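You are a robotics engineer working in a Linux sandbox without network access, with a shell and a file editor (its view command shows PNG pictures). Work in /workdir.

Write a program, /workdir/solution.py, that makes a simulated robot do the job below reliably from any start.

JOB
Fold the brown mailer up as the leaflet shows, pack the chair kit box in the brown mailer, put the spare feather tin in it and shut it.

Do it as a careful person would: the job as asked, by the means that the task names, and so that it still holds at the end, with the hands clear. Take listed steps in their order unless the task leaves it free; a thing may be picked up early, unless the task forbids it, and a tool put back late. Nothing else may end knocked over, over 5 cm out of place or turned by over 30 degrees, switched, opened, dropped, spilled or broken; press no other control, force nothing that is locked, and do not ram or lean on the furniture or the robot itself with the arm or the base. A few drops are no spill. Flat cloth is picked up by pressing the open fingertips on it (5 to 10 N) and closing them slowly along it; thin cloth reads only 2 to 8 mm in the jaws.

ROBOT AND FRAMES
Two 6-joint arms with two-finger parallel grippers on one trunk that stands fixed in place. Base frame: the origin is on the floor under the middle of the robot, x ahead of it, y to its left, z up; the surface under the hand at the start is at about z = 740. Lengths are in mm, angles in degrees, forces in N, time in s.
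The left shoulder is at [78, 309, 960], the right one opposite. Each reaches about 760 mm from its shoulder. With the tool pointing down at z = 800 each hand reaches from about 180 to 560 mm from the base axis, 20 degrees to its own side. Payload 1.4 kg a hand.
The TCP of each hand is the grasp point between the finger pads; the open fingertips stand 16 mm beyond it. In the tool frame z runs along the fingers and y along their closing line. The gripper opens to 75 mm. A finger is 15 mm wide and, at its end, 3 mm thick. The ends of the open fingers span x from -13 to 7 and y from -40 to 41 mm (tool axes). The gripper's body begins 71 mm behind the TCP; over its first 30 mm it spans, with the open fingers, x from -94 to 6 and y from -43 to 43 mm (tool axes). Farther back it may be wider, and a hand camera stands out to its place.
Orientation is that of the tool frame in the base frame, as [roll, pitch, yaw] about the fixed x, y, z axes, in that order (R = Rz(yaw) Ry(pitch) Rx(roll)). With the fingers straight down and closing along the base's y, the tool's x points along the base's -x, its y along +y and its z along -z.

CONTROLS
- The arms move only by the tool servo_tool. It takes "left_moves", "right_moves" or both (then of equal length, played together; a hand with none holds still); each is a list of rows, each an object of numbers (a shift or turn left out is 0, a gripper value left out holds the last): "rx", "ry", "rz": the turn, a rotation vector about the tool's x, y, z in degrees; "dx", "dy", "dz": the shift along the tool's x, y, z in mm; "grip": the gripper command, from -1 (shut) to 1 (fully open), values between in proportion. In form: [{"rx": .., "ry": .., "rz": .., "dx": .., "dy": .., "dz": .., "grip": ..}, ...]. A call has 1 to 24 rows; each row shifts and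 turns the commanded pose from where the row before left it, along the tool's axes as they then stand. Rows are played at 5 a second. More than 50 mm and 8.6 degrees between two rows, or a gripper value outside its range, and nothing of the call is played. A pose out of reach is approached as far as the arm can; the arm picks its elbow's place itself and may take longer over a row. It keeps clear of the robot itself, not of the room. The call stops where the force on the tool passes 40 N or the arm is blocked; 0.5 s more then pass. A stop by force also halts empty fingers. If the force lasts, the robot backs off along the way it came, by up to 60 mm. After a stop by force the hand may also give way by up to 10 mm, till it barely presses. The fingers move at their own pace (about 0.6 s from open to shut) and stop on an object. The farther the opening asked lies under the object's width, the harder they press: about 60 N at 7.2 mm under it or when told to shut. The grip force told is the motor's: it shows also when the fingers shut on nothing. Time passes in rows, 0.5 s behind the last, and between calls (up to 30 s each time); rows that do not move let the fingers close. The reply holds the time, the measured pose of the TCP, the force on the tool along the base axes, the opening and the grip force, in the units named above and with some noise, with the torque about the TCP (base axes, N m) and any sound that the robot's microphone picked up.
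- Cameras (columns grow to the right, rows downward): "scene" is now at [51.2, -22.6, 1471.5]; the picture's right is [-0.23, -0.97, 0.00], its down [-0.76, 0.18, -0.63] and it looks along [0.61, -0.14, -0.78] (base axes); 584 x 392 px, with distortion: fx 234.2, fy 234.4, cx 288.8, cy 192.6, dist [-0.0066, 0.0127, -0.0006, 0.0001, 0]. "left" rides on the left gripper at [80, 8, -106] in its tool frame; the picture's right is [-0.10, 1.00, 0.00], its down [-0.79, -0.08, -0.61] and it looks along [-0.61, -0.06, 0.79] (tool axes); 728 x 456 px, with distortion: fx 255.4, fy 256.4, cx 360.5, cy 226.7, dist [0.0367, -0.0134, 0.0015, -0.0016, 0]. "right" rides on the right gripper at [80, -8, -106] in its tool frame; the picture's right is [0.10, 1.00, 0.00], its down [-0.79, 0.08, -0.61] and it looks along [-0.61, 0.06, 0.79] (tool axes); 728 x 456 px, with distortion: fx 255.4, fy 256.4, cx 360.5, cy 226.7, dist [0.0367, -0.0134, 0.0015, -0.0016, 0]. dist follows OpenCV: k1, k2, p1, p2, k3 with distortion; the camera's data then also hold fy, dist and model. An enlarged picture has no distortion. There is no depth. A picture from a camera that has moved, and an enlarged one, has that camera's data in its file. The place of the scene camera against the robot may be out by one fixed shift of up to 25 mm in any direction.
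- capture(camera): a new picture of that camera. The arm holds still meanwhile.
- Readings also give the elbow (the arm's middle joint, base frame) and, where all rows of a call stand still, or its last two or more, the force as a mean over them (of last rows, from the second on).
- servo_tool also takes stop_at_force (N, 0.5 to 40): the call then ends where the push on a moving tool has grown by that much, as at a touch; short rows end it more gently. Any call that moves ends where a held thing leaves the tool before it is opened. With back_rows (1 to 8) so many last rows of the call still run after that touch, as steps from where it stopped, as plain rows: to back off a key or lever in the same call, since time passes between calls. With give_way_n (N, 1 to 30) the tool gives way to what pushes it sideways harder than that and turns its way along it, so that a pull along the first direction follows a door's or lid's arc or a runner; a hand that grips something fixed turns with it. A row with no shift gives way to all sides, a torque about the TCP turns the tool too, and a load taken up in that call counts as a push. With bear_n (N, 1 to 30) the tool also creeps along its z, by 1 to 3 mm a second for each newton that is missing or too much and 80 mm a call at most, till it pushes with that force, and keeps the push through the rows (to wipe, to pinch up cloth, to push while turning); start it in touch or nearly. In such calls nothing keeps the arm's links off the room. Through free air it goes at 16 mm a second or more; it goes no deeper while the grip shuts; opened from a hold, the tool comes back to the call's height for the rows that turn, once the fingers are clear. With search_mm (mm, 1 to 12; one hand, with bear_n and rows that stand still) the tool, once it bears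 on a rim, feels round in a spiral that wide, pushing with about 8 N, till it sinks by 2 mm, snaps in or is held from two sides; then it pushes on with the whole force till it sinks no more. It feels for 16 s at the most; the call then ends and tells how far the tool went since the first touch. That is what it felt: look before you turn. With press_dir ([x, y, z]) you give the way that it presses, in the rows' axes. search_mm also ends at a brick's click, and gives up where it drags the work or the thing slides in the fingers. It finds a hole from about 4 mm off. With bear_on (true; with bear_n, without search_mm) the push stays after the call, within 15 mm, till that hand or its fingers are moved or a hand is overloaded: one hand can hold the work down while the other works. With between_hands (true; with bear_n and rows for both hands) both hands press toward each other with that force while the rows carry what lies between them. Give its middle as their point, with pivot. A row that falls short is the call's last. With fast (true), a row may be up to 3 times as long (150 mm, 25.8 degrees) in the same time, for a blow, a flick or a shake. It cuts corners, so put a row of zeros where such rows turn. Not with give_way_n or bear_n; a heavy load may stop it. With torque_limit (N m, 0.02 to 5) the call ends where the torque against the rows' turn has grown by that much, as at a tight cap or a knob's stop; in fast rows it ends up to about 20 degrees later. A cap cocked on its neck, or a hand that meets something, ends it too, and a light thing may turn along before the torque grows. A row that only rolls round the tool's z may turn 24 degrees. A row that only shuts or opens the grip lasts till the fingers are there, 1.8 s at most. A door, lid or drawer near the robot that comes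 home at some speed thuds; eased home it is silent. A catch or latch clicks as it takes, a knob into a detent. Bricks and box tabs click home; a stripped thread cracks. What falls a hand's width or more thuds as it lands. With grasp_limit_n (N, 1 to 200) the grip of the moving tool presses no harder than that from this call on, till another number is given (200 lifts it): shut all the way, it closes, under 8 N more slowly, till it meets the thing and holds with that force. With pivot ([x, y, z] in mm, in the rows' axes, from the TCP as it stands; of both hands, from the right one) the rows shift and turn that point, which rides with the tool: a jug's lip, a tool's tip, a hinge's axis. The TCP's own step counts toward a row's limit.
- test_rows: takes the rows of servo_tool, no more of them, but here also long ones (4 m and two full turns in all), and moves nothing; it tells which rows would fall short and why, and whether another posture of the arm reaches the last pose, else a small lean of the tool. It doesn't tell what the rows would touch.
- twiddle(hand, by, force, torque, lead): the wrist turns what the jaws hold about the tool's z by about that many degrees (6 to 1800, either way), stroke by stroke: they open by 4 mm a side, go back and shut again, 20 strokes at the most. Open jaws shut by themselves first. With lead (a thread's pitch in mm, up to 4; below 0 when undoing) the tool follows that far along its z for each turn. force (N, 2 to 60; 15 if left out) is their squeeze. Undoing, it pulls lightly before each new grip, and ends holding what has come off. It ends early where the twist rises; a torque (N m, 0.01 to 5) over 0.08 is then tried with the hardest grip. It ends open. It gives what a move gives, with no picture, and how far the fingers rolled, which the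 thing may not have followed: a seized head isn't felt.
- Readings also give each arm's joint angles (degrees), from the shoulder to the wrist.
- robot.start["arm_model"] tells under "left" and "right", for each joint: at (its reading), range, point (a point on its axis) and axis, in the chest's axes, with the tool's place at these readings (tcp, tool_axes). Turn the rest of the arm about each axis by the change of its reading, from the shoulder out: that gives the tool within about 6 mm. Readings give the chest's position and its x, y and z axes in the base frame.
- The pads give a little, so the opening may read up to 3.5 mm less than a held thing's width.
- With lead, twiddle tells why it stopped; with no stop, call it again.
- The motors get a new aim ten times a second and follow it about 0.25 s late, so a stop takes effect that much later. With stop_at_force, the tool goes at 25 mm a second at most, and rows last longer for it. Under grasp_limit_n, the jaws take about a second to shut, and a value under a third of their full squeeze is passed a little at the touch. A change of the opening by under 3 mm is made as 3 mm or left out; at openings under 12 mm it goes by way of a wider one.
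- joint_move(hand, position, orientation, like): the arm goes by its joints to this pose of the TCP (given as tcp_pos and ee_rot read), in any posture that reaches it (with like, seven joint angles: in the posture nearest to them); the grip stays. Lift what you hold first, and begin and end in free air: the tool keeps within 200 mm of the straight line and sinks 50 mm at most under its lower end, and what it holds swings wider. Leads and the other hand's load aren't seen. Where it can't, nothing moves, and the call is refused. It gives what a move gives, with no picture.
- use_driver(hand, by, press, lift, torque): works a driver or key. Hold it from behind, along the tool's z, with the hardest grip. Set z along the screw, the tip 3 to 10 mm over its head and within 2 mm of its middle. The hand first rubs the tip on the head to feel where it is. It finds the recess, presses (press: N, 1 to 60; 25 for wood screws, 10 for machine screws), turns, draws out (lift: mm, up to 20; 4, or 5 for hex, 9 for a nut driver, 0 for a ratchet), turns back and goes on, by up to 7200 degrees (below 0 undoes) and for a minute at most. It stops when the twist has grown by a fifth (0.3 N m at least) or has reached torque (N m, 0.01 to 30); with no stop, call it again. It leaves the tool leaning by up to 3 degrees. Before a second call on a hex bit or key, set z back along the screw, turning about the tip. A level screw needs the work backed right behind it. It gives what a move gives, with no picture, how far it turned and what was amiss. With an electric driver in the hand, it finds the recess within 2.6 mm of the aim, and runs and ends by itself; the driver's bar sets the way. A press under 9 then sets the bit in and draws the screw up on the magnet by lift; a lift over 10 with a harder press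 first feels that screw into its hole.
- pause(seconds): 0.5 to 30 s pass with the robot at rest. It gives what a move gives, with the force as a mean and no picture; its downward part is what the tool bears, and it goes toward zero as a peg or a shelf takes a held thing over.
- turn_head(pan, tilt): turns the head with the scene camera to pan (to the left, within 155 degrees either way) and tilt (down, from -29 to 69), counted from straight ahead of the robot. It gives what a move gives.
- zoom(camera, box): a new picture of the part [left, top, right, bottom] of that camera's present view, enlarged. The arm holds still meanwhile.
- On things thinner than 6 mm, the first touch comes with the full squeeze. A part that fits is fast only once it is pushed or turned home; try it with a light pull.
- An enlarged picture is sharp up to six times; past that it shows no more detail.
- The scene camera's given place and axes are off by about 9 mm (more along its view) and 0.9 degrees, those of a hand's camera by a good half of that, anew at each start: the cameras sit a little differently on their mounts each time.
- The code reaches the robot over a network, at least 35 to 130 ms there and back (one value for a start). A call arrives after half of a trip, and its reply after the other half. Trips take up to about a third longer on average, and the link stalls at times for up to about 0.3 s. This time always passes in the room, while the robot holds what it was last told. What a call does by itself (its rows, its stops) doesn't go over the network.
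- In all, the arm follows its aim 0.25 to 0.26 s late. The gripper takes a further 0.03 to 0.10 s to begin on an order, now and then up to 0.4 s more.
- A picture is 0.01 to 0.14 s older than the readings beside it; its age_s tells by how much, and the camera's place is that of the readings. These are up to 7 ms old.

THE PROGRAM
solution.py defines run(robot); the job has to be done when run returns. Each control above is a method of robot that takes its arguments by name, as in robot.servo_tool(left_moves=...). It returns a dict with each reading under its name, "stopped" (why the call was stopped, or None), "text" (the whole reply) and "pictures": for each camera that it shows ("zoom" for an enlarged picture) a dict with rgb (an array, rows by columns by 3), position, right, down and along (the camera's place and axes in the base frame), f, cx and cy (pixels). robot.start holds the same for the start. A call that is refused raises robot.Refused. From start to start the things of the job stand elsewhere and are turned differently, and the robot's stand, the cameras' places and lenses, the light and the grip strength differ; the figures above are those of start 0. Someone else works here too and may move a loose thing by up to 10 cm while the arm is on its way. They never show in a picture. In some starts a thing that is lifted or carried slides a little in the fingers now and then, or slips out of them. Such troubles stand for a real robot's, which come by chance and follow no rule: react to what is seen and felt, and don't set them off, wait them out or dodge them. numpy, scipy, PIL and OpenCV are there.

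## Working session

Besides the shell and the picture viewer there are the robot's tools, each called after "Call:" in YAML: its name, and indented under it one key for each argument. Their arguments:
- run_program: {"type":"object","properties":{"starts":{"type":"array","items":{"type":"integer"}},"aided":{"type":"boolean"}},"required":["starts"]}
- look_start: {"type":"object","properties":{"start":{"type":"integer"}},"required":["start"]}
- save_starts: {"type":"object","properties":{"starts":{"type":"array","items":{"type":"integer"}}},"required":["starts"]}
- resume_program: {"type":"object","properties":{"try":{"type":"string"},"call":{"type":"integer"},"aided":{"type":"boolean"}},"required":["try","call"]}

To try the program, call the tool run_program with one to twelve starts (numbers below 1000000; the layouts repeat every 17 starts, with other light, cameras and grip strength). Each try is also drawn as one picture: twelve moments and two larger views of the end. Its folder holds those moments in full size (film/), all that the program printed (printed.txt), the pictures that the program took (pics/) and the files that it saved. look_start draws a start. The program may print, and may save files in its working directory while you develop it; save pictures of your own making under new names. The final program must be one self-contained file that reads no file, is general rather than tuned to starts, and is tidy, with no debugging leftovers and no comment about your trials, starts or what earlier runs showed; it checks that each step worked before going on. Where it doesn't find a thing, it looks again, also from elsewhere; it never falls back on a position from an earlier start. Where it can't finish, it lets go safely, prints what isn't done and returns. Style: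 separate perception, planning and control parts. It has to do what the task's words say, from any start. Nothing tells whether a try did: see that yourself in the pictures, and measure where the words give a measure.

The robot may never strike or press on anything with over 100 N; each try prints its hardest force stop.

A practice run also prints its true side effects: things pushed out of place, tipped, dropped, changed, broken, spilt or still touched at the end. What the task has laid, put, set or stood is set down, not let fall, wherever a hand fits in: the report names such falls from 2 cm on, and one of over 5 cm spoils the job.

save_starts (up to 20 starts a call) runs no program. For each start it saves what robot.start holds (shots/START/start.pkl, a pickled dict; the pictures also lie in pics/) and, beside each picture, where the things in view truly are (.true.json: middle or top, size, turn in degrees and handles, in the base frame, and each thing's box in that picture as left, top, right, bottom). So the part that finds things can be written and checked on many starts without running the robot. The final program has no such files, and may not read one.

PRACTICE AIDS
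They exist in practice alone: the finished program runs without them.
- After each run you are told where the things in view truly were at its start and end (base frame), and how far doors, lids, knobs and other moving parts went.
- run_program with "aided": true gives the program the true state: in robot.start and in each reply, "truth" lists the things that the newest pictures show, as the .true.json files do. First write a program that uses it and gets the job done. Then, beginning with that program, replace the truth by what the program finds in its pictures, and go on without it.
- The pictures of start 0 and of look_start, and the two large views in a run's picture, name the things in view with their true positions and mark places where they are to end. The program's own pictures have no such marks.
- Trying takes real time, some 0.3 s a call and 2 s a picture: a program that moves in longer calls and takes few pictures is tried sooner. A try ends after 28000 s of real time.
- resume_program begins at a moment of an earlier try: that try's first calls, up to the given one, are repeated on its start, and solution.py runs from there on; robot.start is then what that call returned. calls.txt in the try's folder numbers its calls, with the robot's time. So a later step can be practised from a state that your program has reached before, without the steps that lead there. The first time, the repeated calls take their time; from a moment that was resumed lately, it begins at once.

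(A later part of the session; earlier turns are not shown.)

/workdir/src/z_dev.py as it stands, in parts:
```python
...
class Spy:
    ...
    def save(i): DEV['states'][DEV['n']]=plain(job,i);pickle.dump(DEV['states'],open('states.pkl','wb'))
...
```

Call:
run_program:
  starts: [212,213,214,215,216,217,218,219,220,221,222,223]

```text
start 212: the program ran to its end; ended at 892 s after 361 calls; force stops 0; side effects: none; picture: runs/141_start212/film.png
truly, at the start (base frame, mm): brown mailer middle [416.0, -217.0, 741.0], turned -58.0 degrees; chair kit box middle [488.0, 302.0, 751.0], turned 97.0 degrees; brown mailer inside top [419.0, -215.0, 743.0], turned -58.0 degrees; spare feather tin middle [362.0, 133.0, 749.0], turned -175.0 degrees; brown mailer left front ear middle [281.0, -157.0, 741.0], turned to -0.0 degrees (shut 90.0, open 0.0); brown mailer left outer wall middle [343.0, -102.0, 741.0], turned to -0.0 degrees (shut 90.0, open 0.0); brown mailer left wall top middle [324.0, -71.0, 741.0], turned to -0.0 degrees (shut 90.0, open 0.0); brown mailer left inner wall middle [305.0, -42.0, 741.0], turned to -0.0 degrees (shut 90.0, open 0.0); brown mailer left back ear middle [420.0, -69.0, 741.0], turned to 0.0 degrees (shut 90.0, open 0.0); brown mailer front wall middle [345.0, -261.0, 741.0], turned to 0.0 degrees (shut 90.0, open 0.0); brown mailer back wall middle [487.0, -172.0, 741.0], turned to -0.0 degrees (shut 90.0, open 0.0); brown mailer left lid wing middle [495.0, -30.0, 741.0], turned to 0.0 degrees (shut 90.0, open 0.0); brown mailer lid middle [557.0, -128.0, 741.0], turned to -0.0 degrees (shut 90.0, open 0.0); brown mailer right front ear middle [412.0, -364.0, 741.0], turned to -0.0 degrees (shut 90.0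, open 0.0); brown mailer right outer wall middle [489.0, -332.0, 741.0], turned to -0.0 degrees (shut 90.0, open 0.0); brown mailer right back ear middle [551.0, -276.0, 741.0], turned to 0.0 degrees (shut 90.0, open 0.0)
truly, at the end (base frame, mm): brown mailer middle [364.0, -64.0, 741.0], turned -72.0 degrees; spare feather tin middle [343.0, -12.0, 752.0], turned 171.0 degrees; brown mailer right wall top middle [396.0, -159.0, 806.0], turned to 90.5 degrees (shut 90.0, open 0.0)
truly, parts that move: brown mailer left front ear turns from 90 (shut) to 0 (open) degrees: -0 at the start, -0.1 to 148.7 on the way, 89.4 at the end; brown mailer left outer wall turns from 90 (shut) to 0 (open) degrees: -0 at the start, -0.1 to 90.4 on the way, 89.6 at the end; brown mailer left wall top turns from 90 (shut) to 0 (open) degrees: -0 at the start, -0.1 to 99.4 on the way, 93.8 at the end; brown mailer left inner wall turns from 90 (shut) to 0 (open) degrees: -0 at the start, -0 to 110.3 on the way, 85.6 at the end; brown mailer left back ear turns from 90 (shut) to 0 (open) degrees: 0 at the start, -67.2 to 152.3 on the way, 89.5 at the end; brown mailer front wall turns from 90 (shut) to 0 (open) degrees: 0 at the start, 0 to 131.8 on the way, 89.2 at the end; brown mailer back wall turns from 90 (shut) to 0 (open) degrees: -0 at the start, -0.8 to 159.7 on the way, 91.2 at the end; brown mailer left lid wing turns from 90 (shut) to 0 (open) degrees: 0 at the start, 0 to 172 on the way, 100.1 at the end
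The mailer is folded, packed and shut.

start 213: the program ran to its end; ended at 879 s after 372 calls; force stops 0; side effects: none; picture: runs/141_start213/film.png
truly, at the start (base frame, mm): brown mailer middle [445.0, -173.0, 741.0], turned -97.0 degrees; chair kit box middle [432.0, 157.0, 751.0], turned 117.0 degrees; brown mailer inside top [449.0, -173.0, 743.0], turned -97.0 degrees; spare feather tin middle [301.0, 21.0, 749.0], turned 55.0 degrees; brown mailer front wall middle [362.0, -162.0, 741.0], turned to 0.0 degrees (shut 90.0, open 0.0); brown mailer right front ear middle [348.0, -284.0, 741.0], turned to -0.0 degrees (shut 90.0, open 0.0); brown mailer right outer wall middle [428.0, -308.0, 741.0], turned to -0.0 degrees (shut 90.0, open 0.0); brown mailer left front ear middle [379.0, -41.0, 741.0], turned to -0.0 degrees (shut 90.0, open 0.0); brown mailer right wall top middle [423.0, -343.0, 741.0], turned to -0.0 degrees (shut 90.0, open 0.0); brown mailer back wall middle [529.0, -184.0, 741.0], turned to -0.0 degrees (shut 90.0, open 0.0); brown mailer left outer wall middle [463.0, -38.0, 741.0], turned to -0.0 degrees (shut 90.0, open 0.0); brown mailer right back ear middle [511.0, -305.0, 741.0], turned to 0.0 degrees (shut 90.0, open 0.0); brown mailer right inner wall middle [419.0, -378.0, 741.0], turned to -0.0 degrees (shut 90.0, open 0.0); brown mailer left wall top middle [467.0, -2.0, 741.0], turned to -0.0 degrees (shut 90.0, open 0.0); brown mailer left back ear middle [543.0, -62.0, 741.0], turned to 0.0 degrees (shut 90.0, open 0.0); brown mailer left inner wall middle [472.0, 32.0, 741.0], turned to -0.0 degrees (shut 90.0, open 0.0)
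truly, at the end (base frame, mm): brown mailer middle [354.0, -69.0, 741.0], turned -74.0 degrees; brown mailer inside top [358.0, -68.0, 743.0], turned -74.0 degrees; spare feather tin middle [336.0, -17.0, 752.0], turned 41.0 degrees; brown mailer right wall top middle [382.0, -165.0, 806.0], turned to 91.0 degrees (shut 90.0, open 0.0)
truly, parts that move: brown mailer front wall turns from 90 (shut) to 0 (open) degrees: 0 at the start, 0 to 128.7 on the way, 89.2 at the end; brown mailer right front ear turns from 90 (shut) to 0 (open) degrees: -0 at the start, -0 to 150.4 on the way, 89.4 at the end; brown mailer right outer wall turns from 90 (shut) to 0 (open) degrees: -0 at the start, -0.1 to 90.4 on the way, 89.6 at the end; brown mailer left front ear turns from 90 (shut) to 0 (open) degrees: -0 at the start, -0.1 to 151.1 on the way, 89.4 at the end; brown mailer right wall top turns from 90 (shut) to 0 (open) degrees: -0 at the start, -0 to 97.9 on the way, 91 at the end; brown mailer back wall turns from 90 (shut) to 0 (open) degrees: -0 at the start, -0.1 to 160.5 on the way, 91.2 at the end; brown mailer left outer wall turns from 90 (shut) to 0 (open) degrees: -0 at the start, -0.1 to 90.4 on the way, 89.6 at the end; brown mailer right back ear turns from 90 (shut) to 0 (open) degrees: 0 at the start, -70.8 to 151.8 on the way, 89.4 at the end
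The mailer is folded, packed and shut.

start 214: the program ran to its end; ended at 942 s after 391 calls; force stops 0; side effects: none; picture: runs/141_start214/film.png
truly, at the start (base frame, mm): brown mailer middle [395.0, -289.0, 741.0], turned -76.0 degrees; chair kit box middle [488.0, 100.0, 751.0], turned 144.0 degrees; brown mailer inside top [399.0, -288.0, 743.0], turned -76.0 degrees; spare feather tin middle [385.0, 109.0, 749.0], turned 115.0 degrees; brown mailer front wall middle [314.0, -310.0, 741.0], turned to 0.0 degrees (shut 90.0, open 0.0); brown mailer left front ear middle [285.0, -191.0, 741.0], turned to -0.0 degrees (shut 90.0, open 0.0); brown mailer left outer wall middle [361.0, -158.0, 741.0], turned to -0.0 degrees (shut 90.0, open 0.0); brown mailer right front ear middle [345.0, -429.0, 741.0], turned to -0.0 degrees (shut 90.0, open 0.0); brown mailer left wall top middle [352.0, -123.0, 741.0], turned to -0.0 degrees (shut 90.0, open 0.0); brown mailer back wall middle [476.0, -269.0, 741.0], turned to -0.0 degrees (shut 90.0, open 0.0); brown mailer left inner wall middle [344.0, -89.0, 741.0], turned to -0.0 degrees (shut 90.0, open 0.0); brown mailer right outer wall middle [429.0, -421.0, 741.0], turned to -0.0 degrees (shut 90.0, open 0.0); brown mailer left back ear middle [444.0, -150.0, 741.0], turned to 0.0 degrees (shut 90.0, open 0.0); brown mailer right wall top middle [438.0, -456.0, 741.0], turned to -0.0 degrees (shut 90.0, open 0.0); brown mailer right back ear middle [505.0, -388.0, 741.0], turned to 0.0 degrees (shut 90.0, open 0.0); brown mailer right inner wall middle [446.0, -490.0, 741.0], turned to -0.0 degrees (shut 90.0, open 0.0)
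truly, at the end (base frame, mm): brown mailer middle [356.0, -52.0, 741.0], turned -73.0 degrees; spare feather tin middle [337.0, 1.0, 752.0], turned 100.0 degrees; brown mailer right wall top middle [386.0, -147.0, 807.0], turned to 89.4 degrees (shut 90.0, open 0.0)
truly, parts that move: brown mailer front wall turns from 90 (shut) to 0 (open) degrees: 0 at the start, 0 to 131.1 on the way, 89.2 at the end; brown mailer left front ear turns from 90 (shut) to 0 (open) degrees: -0 at the start, -0 to 150.2 on the way, 89.4 at the end; brown mailer left outer wall turns from 90 (shut) to 0 (open) degrees: -0 at the start, -0.1 to 90.4 on the way, 89.6 at the end; brown mailer right front ear turns from 90 (shut) to 0 (open) degrees: -0 at the start, -0.1 to 152.3 on the way, 89.4 at the end; brown mailer left wall top turns from 90 (shut) to 0 (open) degrees: -0 at the start, -0 to 98.9 on the way, 92.8 at the end; brown mailer back wall turns from 90 (shut) to 0 (open) degrees: -0 at the start, -0.1 to 160.1 on the way, 91.2 at the end; brown mailer left inner wall turns from 90 (shut) to 0 (open) degrees: -0 at the start, -0 to 110 on the way, 86.6 at the end; brown mailer right outer wall turns from 90 (shut) to 0 (open) degrees: -0 at the start, -0 to 90.4 on the way, 89.6 at the end
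The mailer is folded, packed and shut.

start 215: the program ran to its end; ended at 1037 s after 449 calls; force stops 0; side effects: none; picture: runs/141_start215/film.png
truly, at the start (base frame, mm): brown mailer middle [262.0, -311.0, 741.0], turned -87.0 degrees; chair kit box middle [356.0, 214.0, 751.0], turned 178.0 degrees; brown mailer inside top [266.0, -310.0, 743.0], turned -87.0 degrees; spare feather tin middle [349.0, -27.0, 749.0], turned 124.0 degrees; brown mailer left inner wall middle [252.0, -104.0, 741.0], turned to -0.0 degrees (shut 90.0, open 0.0); brown mailer left wall top middle [254.0, -139.0, 741.0], turned to -0.0 degrees (shut 90.0, open 0.0); brown mailer back wall middle [346.0, -307.0, 741.0], turned to -0.0 degrees (shut 90.0, open 0.0); brown mailer left outer wall middle [256.0, -175.0, 741.0], turned to -0.0 degrees (shut 90.0, open 0.0); brown mailer right outer wall middle [269.0, -446.0, 741.0], turned to -0.0 degrees (shut 90.0, open 0.0); brown mailer right back ear middle [350.0, -429.0, 741.0], turned to 0.0 degrees (shut 90.0, open 0.0); brown mailer front wall middle [178.0, -315.0, 741.0], turned to 0.0 degrees (shut 90.0, open 0.0); brown mailer left back ear middle [339.0, -184.0, 741.0], turned to 0.0 degrees (shut 90.0, open 0.0); brown mailer right front ear middle [185.0, -437.0, 741.0], turned to -0.0 degrees (shut 90.0, open 0.0); brown mailer right wall top middle [270.0, -482.0, 741.0], turned to -0.0 degrees (shut 90.0, open 0.0); brown mailer lid middle [428.0, -303.0, 741.0], turned to -0.0 degrees (shut 90.0, open 0.0); brown mailer left front ear middle [174.0, -192.0, 741.0], turned to -0.0 degrees (shut 90.0, open 0.0)
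truly, at the end (base frame, mm): brown mailer middle [344.0, -71.0, 741.0], turned -73.0 degrees; spare feather tin middle [326.0, -20.0, 752.0], turned 140.0 degrees; brown mailer right wall top middle [373.0, -167.0, 807.0], turned to 89.3 degrees (shut 90.0, open 0.0); brown mailer right outer wall middle [374.0, -170.0, 774.0], turned to 89.6 degrees (shut 90.0, open 0.0)
truly, parts that move: brown mailer left inner wall turns from 90 (shut) to 0 (open) degrees: -0 at the start, -0 to 111.4 on the way, 86.4 at the end; brown mailer left wall top turns from 90 (shut) to 0 (open) degrees: -0 at the start, -0 to 99.1 on the way, 92.9 at the end; brown mailer back wall turns from 90 (shut) to 0 (open) degrees: -0 at the start, -0.1 to 159.9 on the way, 91.2 at the end; brown mailer left outer wall turns from 90 (shut) to 0 (open) degrees: -0 at the start, -0.1 to 90.4 on the way, 89.6 at the end; brown mailer right outer wall turns from 90 (shut) to 0 (open) degrees: -0 at the start, -0 to 90.4 on the way, 89.6 at the end; brown mailer right back ear turns from 90 (shut) to 0 (open) degrees: 0 at the start, -68.4 to 144.2 on the way, 89.4 at the end; brown mailer front wall turns from 90 (shut) to 0 (open) degrees: 0 at the start, 0 to 130.5 on the way, 89.2 at the end; brown mailer left back ear turns from 90 (shut) to 0 (open) degrees: 0 at the start, -68.4 to 145.1 on the way, 89.5 at the end
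Trouble in the step "pack the tin": the tin is not where it was
The mailer is folded, packed and shut.

start 216: the program ran to its end; ended at 911 s after 380 calls; force stops 0; side effects: none; picture: runs/141_start216/film.png
truly, at the start (base frame, mm): brown mailer middle [329.0, -244.0, 741.0], turned -91.0 degrees; chair kit box middle [233.0, 151.0, 751.0], turned 85.0 degrees; brown mailer inside top [333.0, -244.0, 743.0], turned -91.0 degrees; spare feather tin middle [364.0, 66.0, 749.0], turned -46.0 degrees; brown mailer front wall middle [245.0, -243.0, 741.0], turned to 0.0 degrees (shut 90.0, open 0.0); brown mailer back wall middle [413.0, -246.0, 741.0], turned to -0.0 degrees (shut 90.0, open 0.0); brown mailer left outer wall middle [331.0, -108.0, 741.0], turned to -0.0 degrees (shut 90.0, open 0.0); brown mailer left front ear middle [249.0, -120.0, 741.0], turned to -0.0 degrees (shut 90.0, open 0.0); brown mailer left back ear middle [414.0, -123.0, 741.0], turned to 0.0 degrees (shut 90.0, open 0.0); brown mailer right outer wall middle [327.0, -380.0, 741.0], turned to -0.0 degrees (shut 90.0, open 0.0); brown mailer right front ear middle [245.0, -366.0, 741.0], turned to -0.0 degrees (shut 90.0, open 0.0); brown mailer left wall top middle [332.0, -72.0, 741.0], turned to -0.0 degrees (shut 90.0, open 0.0); brown mailer right back ear middle [410.0, -368.0, 741.0], turned to 0.0 degrees (shut 90.0, open 0.0); brown mailer lid middle [496.0, -247.0, 741.0], turned to -0.0 degrees (shut 90.0, open 0.0); brown mailer right wall top middle [326.0, -416.0, 741.0], turned to -0.0 degrees (shut 90.0, open 0.0); brown mailer left inner wall middle [333.0, -38.0, 741.0], turned to -0.0 degrees (shut 90.0, open 0.0)
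truly, at the end (base frame, mm): brown mailer middle [356.0, -74.0, 741.0], turned -74.0 degrees; spare feather tin middle [338.0, -20.0, 752.0], turned -62.0 degrees; brown mailer right wall top middle [384.0, -170.0, 806.0], turned to 90.6 degrees (shut 90.0, open 0.0); brown mailer right outer wall middle [385.0, -173.0, 774.0], turned to 89.6 degrees (shut 90.0, open 0.0); brown mailer right inner wall middle [383.0, -166.0, 775.0], turned to 88.8 degrees (shut 90.0, open 0.0); brown mailer right lid wing middle [382.0, -158.0, 781.0], turned to 99.9 degrees (shut 90.0, open 0.0)
truly, parts that move: brown mailer front wall turns from 90 (shut) to 0 (open) degrees: 0 at the start, 0 to 136.9 on the way, 89.2 at the end; brown mailer back wall turns from 90 (shut) to 0 (open) degrees: -0 at the start, -0.1 to 159.9 on the way, 91.2 at the end; brown mailer left outer wall turns from 90 (shut) to 0 (open) degrees: -0 at the start, -0.1 to 90.4 on the way, 89.6 at the end; brown mailer left front ear turns from 90 (shut) to 0 (open) degrees: -0 at the start, -3 to 150.7 on the way, 89.4 at the end; brown mailer left back ear turns from 90 (shut) to 0 (open) degrees: 0 at the start, -68.8 to 151.2 on the way, 89.5 at the end; brown mailer right outer wall turns from 90 (shut) to 0 (open) degrees: -0 at the start, -0 to 90.4 on the way, 89.6 at the end; brown mailer right front ear turns from 90 (shut) to 0 (open) degrees: -0 at the start, -3 to 149.6 on the way, 89.4 at the end; brown mailer left wall top turns from 90 (shut) to 0 (open) degrees: -0 at the start, -0 to 99 on the way, 93 at the end
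The mailer is folded, packed and shut.

start 217: the program ran to its end; ended at 913 s after 401 calls; force stops 1, the hardest at 40 N; side effects: none; picture: runs/141_start217/film.png
truly, at the start (base frame, mm): brown mailer middle [357.0, -107.0, 741.0], turned -42.0 degrees; chair kit box middle [374.0, 287.0, 751.0], turned 113.0 degrees; brown mailer inside top [360.0, -104.0, 743.0], turned -42.0 degrees; spare feather tin middle [321.0, 175.0, 749.0], turned -100.0 degrees; brown mailer front wall middle [301.0, -169.0, 741.0], turned to 0.0 degrees (shut 90.0, open 0.0); brown mailer left outer wall middle [256.0, -16.0, 741.0], turned to -0.0 degrees (shut 90.0, open 0.0); brown mailer left front ear middle [211.0, -86.0, 741.0], turned to -0.0 degrees (shut 90.0, open 0.0); brown mailer back wall middle [414.0, -44.0, 741.0], turned to -0.0 degrees (shut 90.0, open 0.0); brown mailer left back ear middle [322.0, 37.0, 741.0], turned to 0.0 degrees (shut 90.0, open 0.0); brown mailer left wall top middle [230.0, 8.0, 741.0], turned to -0.0 degrees (shut 90.0, open 0.0); brown mailer left lid wing middle [383.0, 94.0, 741.0], turned to 0.0 degrees (shut 90.0, open 0.0); brown mailer left inner wall middle [204.0, 32.0, 741.0], turned to -0.0 degrees (shut 90.0, open 0.0); brown mailer right front ear middle [393.0, -250.0, 741.0], turned to -0.0 degrees (shut 90.0, open 0.0); brown mailer right outer wall middle [458.0, -198.0, 741.0], turned to -0.0 degrees (shut 90.0, open 0.0); brown mailer lid middle [469.0, 17.0, 741.0], turned to -0.0 degrees (shut 90.0, open 0.0); brown mailer right back ear middle [504.0, -127.0, 741.0], turned to 0.0 degrees (shut 90.0, open 0.0)
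truly, at the end (base frame, mm): brown mailer middle [353.0, -69.0, 741.0], turned -72.0 degrees; spare feather tin middle [336.0, -18.0, 752.0], turned -53.0 degrees; brown mailer right wall top middle [384.0, -164.0, 807.0], turned to 89.1 degrees (shut 90.0, open 0.0)
truly, parts that move: brown mailer front wall turns from 90 (shut) to 0 (open) degrees: 0 at the start, 0 to 127.4 on the way, 89.2 at the end; brown mailer left outer wall turns from 90 (shut) to 0 (open) degrees: -0 at the start, -0.1 to 90.4 on the way, 89.6 at the end; brown mailer left front ear turns from 90 (shut) to 0 (open) degrees: -0 at the start, -0 to 145.6 on the way, 89.4 at the end; brown mailer back wall turns from 90 (shut) to 0 (open) degrees: -0 at the start, -0.1 to 160.2 on the way, 91.2 at the end; brown mailer left back ear turns from 90 (shut) to 0 (open) degrees: 0 at the start, -69.6 to 153.4 on the way, 89.5 at the end; brown mailer left wall top turns from 90 (shut) to 0 (open) degrees: -0 at the start, -0 to 99.3 on the way, 93.4 at the end; brown mailer left lid wing turns from 90 (shut) to 0 (open) degrees: 0 at the start, 0 to 172 on the way, 99.9 at the end; brown mailer left inner wall turns from 90 (shut) to 0 (open) degrees: -0 at the start, -0 to 111.5 on the way, 85.9 at the end
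Trouble in the step "fold the front wall up": the right hand was stopped: stopped in row 15 (right hand): the force on the tool passed its limit at 40 N (the readings are from after the stop); the commanded pose is now the measured one
The mailer is folded, packed and shut.

start 218: the program ran to its end; ended at 841 s after 359 calls; force stops 0; side effects: none; picture: runs/141_start218/film.png
truly, at the start (base frame, mm): brown mailer middle [326.0, -97.0, 741.0], turned -95.0 degrees; chair kit box middle [296.0, 391.0, 751.0], turned -1.0 degrees; brown mailer inside top [330.0, -97.0, 743.0], turned -95.0 degrees; spare feather tin middle [230.0, 296.0, 749.0], turned -84.0 degrees; brown mailer front wall middle [242.0, -90.0, 741.0], turned to 0.0 degrees (shut 90.0, open 0.0); brown mailer left front ear middle [253.0, 32.0, 741.0], turned to -0.0 degrees (shut 90.0, open 0.0); brown mailer left outer wall middle [336.0, 39.0, 741.0], turned to -0.0 degrees (shut 90.0, open 0.0); brown mailer left wall top middle [339.0, 75.0, 741.0], turned to -0.0 degrees (shut 90.0, open 0.0); brown mailer back wall middle [410.0, -103.0, 741.0], turned to -0.0 degrees (shut 90.0, open 0.0); brown mailer right front ear middle [234.0, -212.0, 741.0], turned to -0.0 degrees (shut 90.0, open 0.0); brown mailer left back ear middle [418.0, 19.0, 741.0], turned to 0.0 degrees (shut 90.0, open 0.0); brown mailer left inner wall middle [342.0, 109.0, 741.0], turned to -0.0 degrees (shut 90.0, open 0.0); brown mailer right outer wall middle [315.0, -232.0, 741.0], turned to -0.0 degrees (shut 90.0, open 0.0); brown mailer right back ear middle [398.0, -226.0, 741.0], turned to 0.0 degrees (shut 90.0, open 0.0); brown mailer right wall top middle [312.0, -268.0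, 741.0], turned to -0.0 degrees (shut 90.0, open 0.0); brown mailer lid middle [492.0, -110.0, 741.0], turned to -0.0 degrees (shut 90.0, open 0.0)
truly, at the end (base frame, mm): brown mailer middle [361.0, -71.0, 741.0], turned -74.0 degrees; spare feather tin middle [344.0, -16.0, 752.0], turned -68.0 degrees; mailer leaflet middle [561.0, 343.0, 873.0], turned -90.0 degrees; brown mailer right wall top middle [388.0, -167.0, 807.0], turned to 90.3 degrees (shut 90.0, open 0.0)
truly, parts that move: brown mailer front wall turns from 90 (shut) to 0 (open) degrees: 0 at the start, 0 to 128.1 on the way, 89.2 at the end; brown mailer left front ear turns from 90 (shut) to 0 (open) degrees: -0 at the start, -0 to 152.9 on the way, 89.4 at the end; brown mailer left outer wall turns from 90 (shut) to 0 (open) degrees: -0 at the start, -0.1 to 90.4 on the way, 89.6 at the end; brown mailer left wall top turns from 90 (shut) to 0 (open) degrees: -0 at the start, -0 to 99.1 on the way, 91.6 at the end; brown mailer back wall turns from 90 (shut) to 0 (open) degrees: -0 at the start, -0 to 160.7 on the way, 91.2 at the end; brown mailer right front ear turns from 90 (shut) to 0 (open) degrees: -0 at the start, -0.1 to 150.5 on the way, 89.4 at the end; brown mailer left back ear turns from 90 (shut) to 0 (open) degrees: 0 at the start, -71.7 to 141 on the way, 89.5 at the end; brown mailer left inner wall turns from 90 (shut) to 0 (open) degrees: -0 at the start, -0 to 110.5 on the way, 87.8 at the end
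The mailer is folded, packed and shut.

start 219: the program ran to its end; ended at 966 s after 409 calls; force stops 0; side effects: none; picture: runs/141_start219/film.png
truly, at the start (base frame, mm): brown mailer middle [264.0, -251.0, 741.0], turned -67.0 degrees; chair kit box middle [335.0, 213.0, 751.0], turned 108.0 degrees; brown mailer inside top [268.0, -250.0, 743.0], turned -67.0 degrees; spare feather tin middle [201.0, 95.0, 749.0], turned -12.0 degrees; brown mailer left inner wall middle [182.0, -61.0, 741.0], turned to -0.0 degrees (shut 90.0, open 0.0); brown mailer left back ear middle [291.0, -106.0, 741.0], turned to 0.0 degrees (shut 90.0, open 0.0); brown mailer left lid wing middle [370.0, -79.0, 741.0], turned to 0.0 degrees (shut 90.0, open 0.0); brown mailer left wall top middle [196.0, -93.0, 741.0], turned to -0.0 degrees (shut 90.0, open 0.0); brown mailer left outer wall middle [210.0, -126.0, 741.0], turned to -0.0 degrees (shut 90.0, open 0.0); brown mailer back wall middle [341.0, -218.0, 741.0], turned to -0.0 degrees (shut 90.0, open 0.0); brown mailer front wall middle [187.0, -284.0, 741.0], turned to 0.0 degrees (shut 90.0, open 0.0); brown mailer right back ear middle [389.0, -331.0, 741.0], turned to 0.0 degrees (shut 90.0, open 0.0); brown mailer right outer wall middle [318.0, -376.0, 741.0], turned to -0.0 degrees (shut 90.0, open 0.0); brown mailer lid middle [417.0, -185.0, 741.0], turned to -0.0 degrees (shut 90.0, open 0.0); brown mailer right front ear middle [237.0, -396.0, 741.0], turned to -0.0 degrees (shut 90.0, open 0.0); brown mailer right wall top middle [333.0, -409.0, 741.0], turned to -0.0 degrees (shut 90.0, open 0.0)
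truly, at the end (base frame, mm): brown mailer middle [369.0, -78.0, 741.0], turned -74.0 degrees; spare feather tin middle [353.0, -24.0, 752.0], turned -58.0 degrees; brown mailer right wall top middle [396.0, -174.0, 806.0], turned to 90.7 degrees (shut 90.0, open 0.0)
truly, parts that move: brown mailer left inner wall turns from 90 (shut) to 0 (open) degrees: -0 at the start, -0.1 to 106.8 on the way, 87.3 at the end; brown mailer left back ear turns from 90 (shut) to 0 (open) degrees: 0 at the start, -71.6 to 149.6 on the way, 89.5 at the end; brown mailer left lid wing turns from 90 (shut) to 0 (open) degrees: 0 at the start, -1.2 to 172 on the way, 100 at the end; brown mailer left wall top turns from 90 (shut) to 0 (open) degrees: -0 at the start, -0.1 to 99.4 on the way, 92 at the end; brown mailer left outer wall turns from 90 (shut) to 0 (open) degrees: -0 at the start, -0.1 to 90.4 on the way, 89.6 at the end; brown mailer back wall turns from 90 (shut) to 0 (open) degrees: -0 at the start, -0.1 to 160.6 on the way, 91.2 at the end; brown mailer front wall turns from 90 (shut) to 0 (open) degrees: 0 at the start, 0 to 135.6 on the way, 89.2 at the end; brown mailer right back ear turns from 90 (shut) to 0 (open) degrees: 0 at the start, -71.6 to 146.2 on the way, 89.4 at the end
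Trouble in the step "pack the tin": the tin is not where it was
The mailer is folded, packed and shut.

start 220: the program ran to its end; ended at 886 s after 373 calls; force stops 0; side effects: none; picture: runs/141_start220/film.png
truly, at the start (base frame, mm): brown mailer middle [348.0, -336.0, 741.0], turned -46.0 degrees; chair kit box middle [364.0, 134.0, 751.0], turned -43.0 degrees; brown mailer inside top [351.0, -334.0, 743.0], turned -46.0 degrees; spare feather tin middle [375.0, 30.0, 749.0], turned -55.0 degrees; brown mailer left outer wall middle [254.0, -238.0, 741.0], turned to -0.0 degrees (shut 90.0, open 0.0); brown mailer left wall top middle [229.0, -212.0, 741.0], turned to -0.0 degrees (shut 90.0, open 0.0); brown mailer left back ear middle [323.0, -191.0, 741.0], turned to 0.0 degrees (shut 90.0, open 0.0); brown mailer left front ear middle [203.0, -304.0, 741.0], turned to -0.0 degrees (shut 90.0, open 0.0); brown mailer left inner wall middle [205.0, -187.0, 741.0], turned to -0.0 degrees (shut 90.0, open 0.0); brown mailer back wall middle [409.0, -278.0, 741.0], turned to -0.0 degrees (shut 90.0, open 0.0); brown mailer front wall middle [287.0, -394.0, 741.0], turned to 0.0 degrees (shut 90.0, open 0.0); brown mailer left lid wing middle [388.0, -138.0, 741.0], turned to 0.0 degrees (shut 90.0, open 0.0); brown mailer lid middle [468.0, -222.0, 741.0], turned to -0.0 degrees (shut 90.0, open 0.0); brown mailer right outer wall middle [441.0, -435.0, 741.0], turned to -0.0 degrees (shut 90.0, open 0.0); brown mailer right back ear middle [492.0, -368.0, 741.0], turned to 0.0 degrees (shut 90.0, open 0.0); brown mailer right front ear middle [372.0, -482.0, 741.0], turned to -0.0 degrees (shut 90.0, open 0.0)
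truly, at the end (base frame, mm): brown mailer middle [359.0, -73.0, 741.0], turned -73.0 degrees; spare feather tin middle [343.0, -21.0, 752.0], turned -11.0 degrees; brown mailer right wall top middle [389.0, -169.0, 807.0], turned to 88.1 degrees (shut 90.0, open 0.0); brown mailer right outer wall middle [390.0, -172.0, 774.0], turned to 89.6 degrees (shut 90.0, open 0.0); brown mailer right inner wall middle [388.0, -165.0, 775.0], turned to 91.3 degrees (shut 90.0, open 0.0)
truly, parts that move: brown mailer left outer wall turns from 90 (shut) to 0 (open) degrees: -0 at the start, -0.3 to 90.4 on the way, 89.6 at the end; brown mailer left wall top turns from 90 (shut) to 0 (open) degrees: -0 at the start, -0.2 to 99.6 on the way, 88.6 at the end; brown mailer left back ear turns from 90 (shut) to 0 (open) degrees: 0 at the start, -68.8 to 141.7 on the way, 89.5 at the end; brown mailer left front ear turns from 90 (shut) to 0 (open) degrees: -0 at the start, -1.9 to 139.3 on the way, 89.4 at the end; brown mailer left inner wall turns from 90 (shut) to 0 (open) degrees: -0 at the start, -0.1 to 110 on the way, 90.8 at the end; brown mailer back wall turns from 90 (shut) to 0 (open) degrees: -0 at the start, -0.1 to 160 on the way, 91.2 at the end; brown mailer front wall turns from 90 (shut) to 0 (open) degrees: 0 at the start, 0 to 135.9 on the way, 89.2 at the end; brown mailer left lid wing turns from 90 (shut) to 0 (open) degrees: 0 at the start, 0 to 172 on the way, 100 at the end
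Trouble in the step "pack the tin": the tin is not where it was
The mailer is folded, packed and shut.

start 221: the program ran to its end; ended at 812 s after 342 calls; force stops 0; side effects: none; picture: runs/141_start221/film.png
truly, at the start (base frame, mm): brown mailer middle [408.0, -193.0, 741.0], turned -100.0 degrees; chair kit box middle [512.0, 184.0, 751.0], turned -18.0 degrees; brown mailer inside top [412.0, -193.0, 743.0], turned -100.0 degrees; spare feather tin middle [347.0, 88.0, 749.0], turned -21.0 degrees; brown mailer front wall middle [326.0, -178.0, 741.0], turned to 0.0 degrees (shut 90.0, open 0.0); brown mailer right front ear middle [306.0, -299.0, 741.0], turned to -0.0 degrees (shut 90.0, open 0.0); brown mailer right outer wall middle [384.0, -327.0, 741.0], turned to -0.0 degrees (shut 90.0, open 0.0); brown mailer right wall top middle [378.0, -362.0, 741.0], turned to -0.0 degrees (shut 90.0, open 0.0); brown mailer left front ear middle [349.0, -58.0, 741.0], turned to -0.0 degrees (shut 90.0, open 0.0); brown mailer back wall middle [491.0, -208.0, 741.0], turned to -0.0 degrees (shut 90.0, open 0.0); brown mailer right back ear middle [468.0, -328.0, 741.0], turned to 0.0 degrees (shut 90.0, open 0.0); brown mailer right inner wall middle [372.0, -396.0, 741.0], turned to -0.0 degrees (shut 90.0, open 0.0); brown mailer left outer wall middle [433.0, -59.0, 741.0], turned to -0.0 degrees (shut 90.0, open 0.0); brown mailer left wall top middle [439.0, -24.0, 741.0], turned to -0.0 degrees (shut 90.0, open 0.0); brown mailer left back ear middle [511.0, -87.0, 741.0], turned to 0.0 degrees (shut 90.0, open 0.0); brown mailer lid middle [572.0, -222.0, 741.0], turned to -0.0 degrees (shut 90.0, open 0.0)
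truly, at the end (base frame, mm): brown mailer middle [352.0, -76.0, 741.0], turned -75.0 degrees; spare feather tin middle [337.0, -26.0, 752.0], turned -35.0 degrees; brown mailer right wall top middle [378.0, -173.0, 806.0], turned to 91.1 degrees (shut 90.0, open 0.0); brown mailer right outer wall middle [379.0, -176.0, 774.0], turned to 89.6 degrees (shut 90.0, open 0.0)
truly, parts that move: brown mailer front wall turns from 90 (shut) to 0 (open) degrees: 0 at the start, 0 to 132 on the way, 89.2 at the end; brown mailer right front ear turns from 90 (shut) to 0 (open) degrees: -0 at the start, -0.1 to 150.9 on the way, 89.4 at the end; brown mailer right outer wall turns from 90 (shut) to 0 (open) degrees: -0 at the start, -0.6 to 90.4 on the way, 89.6 at the end; brown mailer right wall top turns from 90 (shut) to 0 (open) degrees: -0 at the start, -0.1 to 97.9 on the way, 91.1 at the end; brown mailer left front ear turns from 90 (shut) to 0 (open) degrees: -0 at the start, -0.1 to 148.8 on the way, 89.4 at the end; brown mailer back wall turns from 90 (shut) to 0 (open) degrees: -0 at the start, -0 to 160.2 on the way, 91.2 at the end; brown mailer right back ear turns from 90 (shut) to 0 (open) degrees: 0 at the start, -69.6 to 153.4 on the way, 89.4 at the end; brown mailer right inner wall turns from 90 (shut) to 0 (open) degrees: -0 at the start, -0 to 109.2 on the way, 88.3 at the end
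The mailer is folded, packed and shut.

start 222: the program ran to its end; ended at 915 s after 379 calls; force stops 0; side effects: none; picture: runs/141_start222/film.png
truly, at the start (base frame, mm): brown mailer middle [457.0, -191.0, 741.0], turned -156.0 degrees; chair kit box middle [481.0, 236.0, 751.0], turned 123.0 degrees; brown mailer inside top [458.0, -195.0, 743.0], turned -156.0 degrees; spare feather tin middle [430.0, 114.0, 749.0], turned -138.0 degrees; brown mailer right lid wing middle [419.0, -390.0, 741.0], turned to 0.0 degrees (shut 90.0, open 0.0); brown mailer right back ear middle [378.0, -317.0, 741.0], turned to 0.0 degrees (shut 90.0, open 0.0); brown mailer right inner wall middle [268.0, -276.0, 741.0], turned to -0.0 degrees (shut 90.0, open 0.0); brown mailer tuck flap middle [557.0, -415.0, 741.0], turned to -0.0 degrees (shut 90.0, open 0.0); brown mailer right wall top middle [300.0, -261.0, 741.0], turned to -0.0 degrees (shut 90.0, open 0.0); brown mailer lid middle [525.0, -343.0, 741.0], turned to -0.0 degrees (shut 90.0, open 0.0); brown mailer right outer wall middle [332.0, -247.0, 741.0], turned to -0.0 degrees (shut 90.0, open 0.0); brown mailer back wall middle [491.0, -268.0, 741.0], turned to -0.0 degrees (shut 90.0, open 0.0); brown mailer right front ear middle [311.0, -166.0, 741.0], turned to -0.0 degrees (shut 90.0, open 0.0)
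truly, at the end (base frame, mm): brown mailer middle [361.0, -70.0, 741.0], turned -73.0 degrees; spare feather tin middle [346.0, -24.0, 752.0], turned -151.0 degrees; brown mailer right wall top middle [390.0, -166.0, 806.0], turned to 90.9 degrees (shut 90.0, open 0.0)
truly, parts that move: brown mailer right lid wing turns from 90 (shut) to 0 (open) degrees: 0 at the start, 0 to 172 on the way, 100.1 at the end; brown mailer right back ear turns from 90 (shut) to 0 (open) degrees: 0 at the start, -68.3 to 148 on the way, 89.4 at the end; brown mailer right inner wall turns from 90 (shut) to 0 (open) degrees: -0 at the start, -0.1 to 110.6 on the way, 88.4 at the end; brown mailer tuck flap turns from 90 (shut) to 0 (open) degrees: -0 at the start, -1.3 to 126.8 on the way, 88.1 at the end; brown mailer right wall top turns from 90 (shut) to 0 (open) degrees: -0 at the start, -0.1 to 98.1 on the way, 90.9 at the end; brown mailer lid turns from 90 (shut) to 0 (open) degrees: -0 at the start, -48.4 to 91.5 on the way, 91.5 at the end; brown mailer right outer wall turns from 90 (shut) to 0 (open) degrees: -0 at the start, -0 to 90.4 on the way, 89.6 at the end; brown mailer back wall turns from 90 (shut) to 0 (open) degrees: -0 at the start, -0.1 to 160 on the way, 91.2 at the end
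Trouble in the step "pack the kit": the kit is not where it was
Trouble in the step "pack the tin": the tin is not where it was
The mailer is folded, packed and shut.

start 223: the program ran to its end; ended at 922 s after 394 calls; force stops 0; side effects: none; picture: runs/141_start223/film.png
truly, at the start (base frame, mm): brown mailer middle [306.0, -139.0, 741.0], turned -99.0 degrees; chair kit box middle [374.0, 238.0, 751.0], turned 49.0 degrees; brown mailer inside top [310.0, -139.0, 743.0], turned -99.0 degrees; spare feather tin middle [234.0, 107.0, 749.0], turned 80.0 degrees; brown mailer left inner wall middle [338.0, 65.0, 741.0], turned to 0.0 degrees (shut 90.0, open 0.0); brown mailer left wall top middle [332.0, 31.0, 741.0], turned to 0.0 degrees (shut 90.0, open 0.0); brown mailer left outer wall middle [327.0, -4.0, 741.0], turned to 0.0 degrees (shut 90.0, open 0.0); brown mailer left front ear middle [243.0, -5.0, 741.0], turned to -0.0 degrees (shut 90.0, open 0.0); brown mailer left back ear middle [406.0, -30.0, 741.0], turned to 0.0 degrees (shut 90.0, open 0.0); brown mailer front wall middle [223.0, -126.0, 741.0], turned to -0.0 degrees (shut 90.0, open 0.0); mailer leaflet middle [580.0, 190.0, 873.0], turned -92.0 degrees; brown mailer back wall middle [389.0, -152.0, 741.0], turned to -0.0 degrees (shut 90.0, open 0.0); brown mailer right outer wall middle [285.0, -273.0, 741.0], turned to -0.0 degrees (shut 90.0, open 0.0); brown mailer right front ear middle [206.0, -247.0, 742.0], turned to 0.0 degrees (shut 90.0, open 0.0); brown mailer right back ear middle [369.0, -273.0, 742.0], turned to 0.0 degrees (shut 90.0, open 0.0); brown mailer right wall top middle [280.0, -309.0, 741.0], turned to 0.0 degrees (shut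 90.0, open 0.0)
truly, at the end (base frame, mm): brown mailer middle [353.0, -70.0, 741.0], turned -72.0 degrees; spare feather tin middle [333.0, -16.0, 752.0], turned 60.0 degrees; brown mailer right wall top middle [384.0, -165.0, 807.0], turned to 89.3 degrees (shut 90.0, open 0.0); brown mailer right outer wall middle [385.0, -168.0, 774.0], turned to 89.6 degrees (shut 90.0, open 0.0); brown mailer right inner wall middle [383.0, -161.0, 775.0], turned to 90.1 degrees (shut 90.0, open 0.0)
truly, parts that move: brown mailer left inner wall turns from 90 (shut) to 0 (open) degrees: 0 at the start, -0.1 to 109.6 on the way, 86.9 at the end; brown mailer left wall top turns from 90 (shut) to 0 (open) degrees: 0 at the start, -0.1 to 98.9 on the way, 92.4 at the end; brown mailer left outer wall turns from 90 (shut) to 0 (open) degrees: 0 at the start, -0.1 to 90.4 on the way, 89.6 at the end; brown mailer left front ear turns from 90 (shut) to 0 (open) degrees: -0 at the start, -0.1 to 148.2 on the way, 89.4 at the end; brown mailer left back ear turns from 90 (shut) to 0 (open) degrees: 0 at the start, -72 to 145.9 on the way, 89.5 at the end; brown mailer front wall turns from 90 (shut) to 0 (open) degrees: -0 at the start, -0 to 132.8 on the way, 89.2 at the end; brown mailer back wall turns from 90 (shut) to 0 (open) degrees: -0 at the start, -0.2 to 160.8 on the way, 91.2 at the end; brown mailer right outer wall turns from 90 (shut) to 0 (open) degrees: -0 at the start, -0 to 90.4 on the way, 89.6 at the end
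The mailer is folded, packed and shut.
```

```bash
cd /workdir/work; cat endz.py; python endz.py 141; ls -la m1.png; cmp ../solution.py final_v141.py && echo same
```

```text
import sys,glob,re
from PIL import Image, ImageDraw
run=sys.argv[1];ds=sorted(glob.glob('/workdir/runs/%s_start*'%run));W,H=438,294
o=Image.new('RGB',(W*4,H*((len(ds)+3)//4)))
for i,d in enumerate(ds):
    fs=sorted(glob.glob(d+'/pics/*zoom.png'),key=lambda f:int(re.search(r'(\d+)_zoom',f).group(1)))
    im=Image.open(fs[-1]).convert('RGB').resize((W,H));ImageDraw.Draw(im).text((4,4),d.split('_')[-1]+' '+fs[-1].split('/')[-1],fill=(255,0,0));o.paste(im,(W*(i%4),H*(i//4)))
o.save('m1.png')
-rw-r--r-- 1 agent agent 1888247 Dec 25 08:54 m1.png
same
```

View /workdir/work/m1.png

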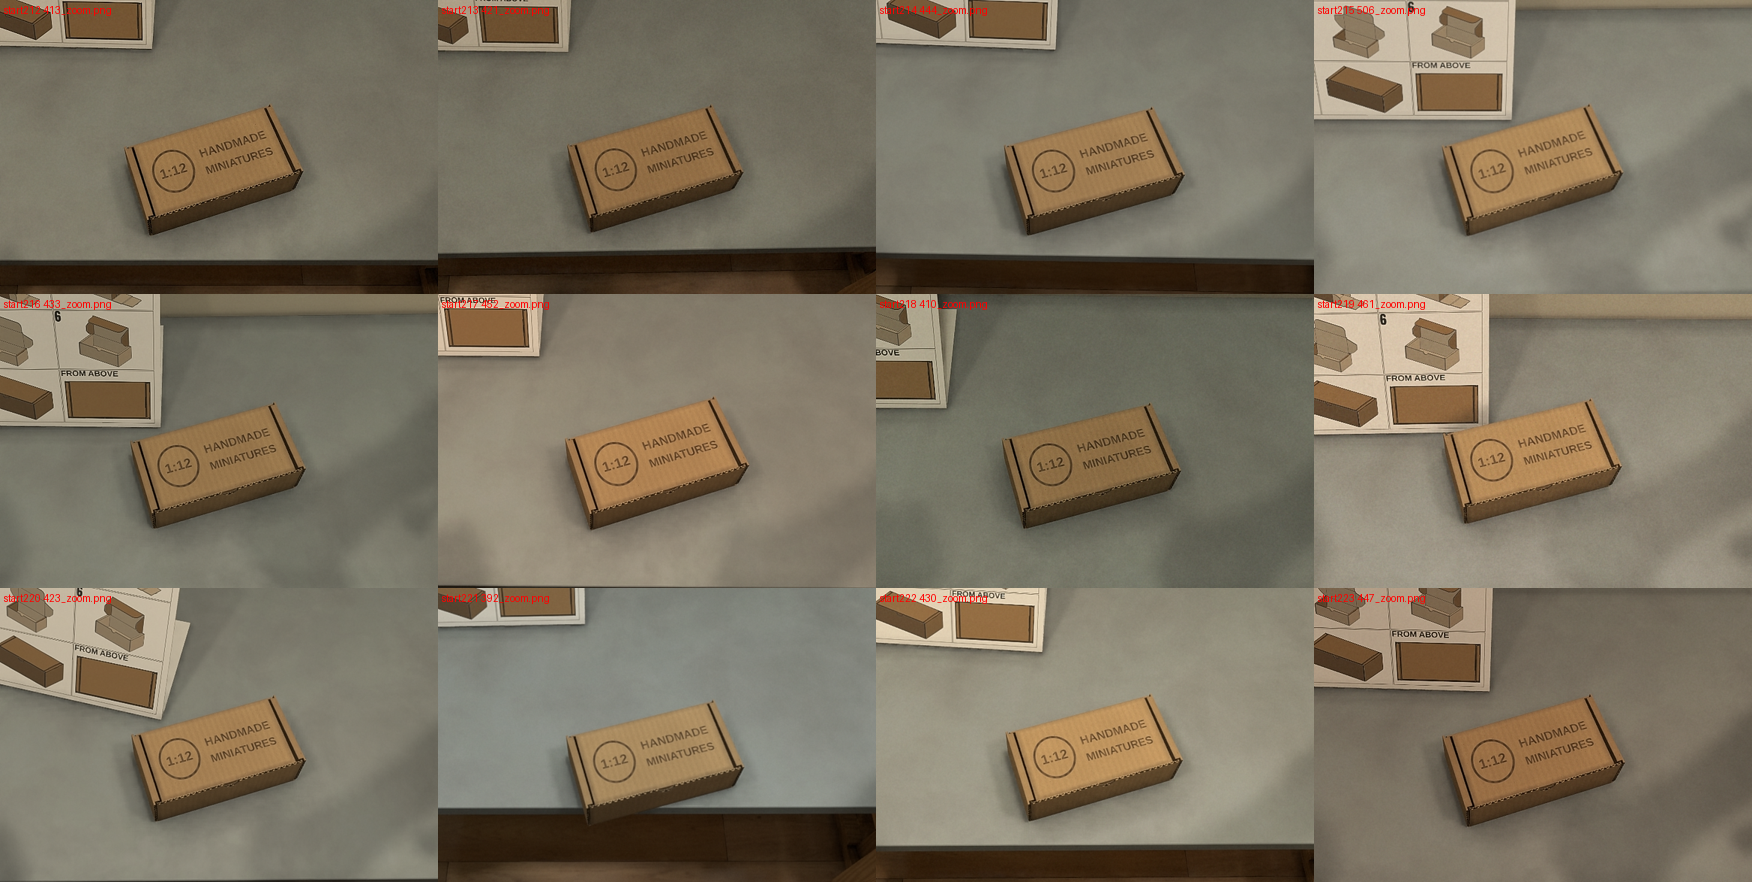

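```bash
cd /workdir/runs; ls -d 141_*; ls 141_start212; ls 141_start212/film; cat 141_start212/printed.txt | tail -30
```

```text
141_start212
141_start213
141_start214
141_start215
141_start216
141_start217
141_start218
141_start219
141_start220
141_start221
141_start222
141_start223
calls.txt
film
film.png
pics
printed.txt
solution.py
00_0s.png
01_33s.png
02_58s.png
03_101s.png
04_147s.png
05_216s.png
06_273s.png
07_385s.png
08_538s.png
09_708s.png
10_789s.png
11_892s.png
The mailer is folded, packed and shut.
```

```bash
cd /workdir/runs; for d in 141_*; do echo "== $d"; cat $d/printed.txt; done; ls 141_start212/pics | grep -v json | tr '\n' ' ' | head -c 4000
```

```text
== 141_start212
The mailer is folded, packed and shut.
== 141_start213
The mailer is folded, packed and shut.
== 141_start214
The mailer is folded, packed and shut.
== 141_start215
Trouble in the step "pack the tin": the tin is not where it was
The mailer is folded, packed and shut.
== 141_start216
The mailer is folded, packed and shut.
== 141_start217
Trouble in the step "fold the front wall up": the right hand was stopped: stopped in row 15 (right hand): the force on the tool passed its limit at 40 N (the readings are from after the stop); the commanded pose is now the measured one
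The mailer is folded, packed and shut.
== 141_start218
The mailer is folded, packed and shut.
== 141_start219
Trouble in the step "pack the tin": the tin is not where it was
The mailer is folded, packed and shut.
== 141_start220
Trouble in the step "pack the tin": the tin is not where it was
The mailer is folded, packed and shut.
== 141_start221
The mailer is folded, packed and shut.
== 141_start222
Trouble in the step "pack the kit": the kit is not where it was
Trouble in the step "pack the tin": the tin is not where it was
The mailer is folded, packed and shut.
== 141_start223
The mailer is folded, packed and shut.
000_left.png 000_right.png 000_scene.png 007_scene.png 008_zoom.png 009_zoom.png 012_left.png 014_left.png 017_left.png 019_left.png 021_left.png 024_left.png 026_left.png 029_left.png 031_left.png 034_left.png 036_left.png 038_left.png 041_zoom.png 043_right.png 046_right.png 048_right.png 051_right.png 053_right.png 056_right.png 058_right.png 060_right.png 063_right.png 067_right.png 069_right.png 072_right.png 074_zoom.png 077_zoom.png 098_zoom.png 101_zoom.png 109_zoom.png 111_zoom.png 119_zoom.png 121_zoom.png 134_zoom.png 139_zoom.png 144_zoom.png 146_zoom.png 150_zoom.png 151_zoom.png 154_left.png 156_left.png 158_left.png 166_zoom.png 167_zoom.png 169_zoom.png 174_zoom.png 181_zoom.png 190_zoom.png 203_zoom.png 207_zoom.png 211_zoom.png 218_zoom.png 220_zoom.png 227_zoom.png 233_zoom.png 238_zoom.png 253_zoom.png 256_zoom.png 260_zoom.png 261_zoom.png 263_zoom.png 267_zoom.png 274_zoom.png 276_zoom.png 283_zoom.png 288_zoom.png 307_zoom.png 316_zoom.png 320_zoom.png 324_zoom.png 325_zoom.png 327_left.png 329_left.png 331_left.png 342_zoom.png 343_zoom.png 345_left.png 347_left.png 349_left.png 359_zoom.png 360_zoom.png 362_zoom.png 366_zoom.png 368_zoom.png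 374_zoom.png 380_zoom.png 381_zoom.png 384_zoom.png 388_zoom.png 394_zoom.png 399_zoom.png 400_zoom.png 402_zoom.png 413_zoom.png 
```

```bash
cd /workdir; grep -n "def \|^class " src/e_job.py; wc -l solution.py
```

```text
14:def half_rolled(s):
18:class Job:
19:    def __init__(self, robot):
25:    def angle(self, name):
28:    def is_shut(self, lenient):
32:    def is_lid_lowered(self):
36:    def is_packed(self, name, lenient):
40:    def has_clicked(self, s):
43:    def steps(self):
44:        def hinge(title, action, name, angle, tries, overtaken=self.is_lid_lowered):
63:    def todo(self):
67:    def attempt(self, step):
80:    def work(self):
85:    def survey(self):
97:    def fold_front_wall(self):
108:    def crack_front_wall(self, stance):
122:    def roll_front_wall(self, stance):
134:    def press_on(self, key):
138:    def lift_off(self, key):
141:    def lever_under_lid(self):
159:    def fold_back_wall(self):
180:    def fold_ear(self, name):
193:    def set_back_wall_upright(self):
202:    def roll_side_flap(self, s):
214:    def press_tab_home(self, hand, seats):
224:    def fold_side(self, s):
248:    def fold_tuck(self):
264:    def pack(self, name):
277:    def fold_wing(self, s):
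289:    def shut_lid(self):
305:def run(robot):
2345 solution.py
```

```bash
cd /workdir/work; cat > packz.py <<'EOF'
import sys,glob,re
from PIL import Image, ImageDraw
run=sys.argv[1];ds=sorted(glob.glob('/workdir/runs/%s_start*'%run));W,H=438,294
o=Image.new('RGB',(W*4,H*((len(ds)+3)//4)))
num=lambda f:int(re.search(r'/(\d+)_\w+\.png',f).group(1))
for i,d in enumerate(ds):
    fs=sorted(glob.glob(d+'/pics/*.png'),key=num)
    last=max(num(f) for f in fs if 'left' in f.split('/')[-1] or 'right' in f.split('/')[-1])
    z=[f for f in fs if 'zoom' in f and num(f)>last]
    f=z[min(2,len(z)-1)]
    im=Image.open(f).convert('RGB').resize((W,H));ImageDraw.Draw(im).text((4,4),d.split('_')[-1]+' '+f.split('/')[-1],fill=(255,0,0));o.paste(im,(W*(i%4),H*(i//4)))
o.save('m2.png')
EOF
python packz.py 141
```

```text
(no output)
```

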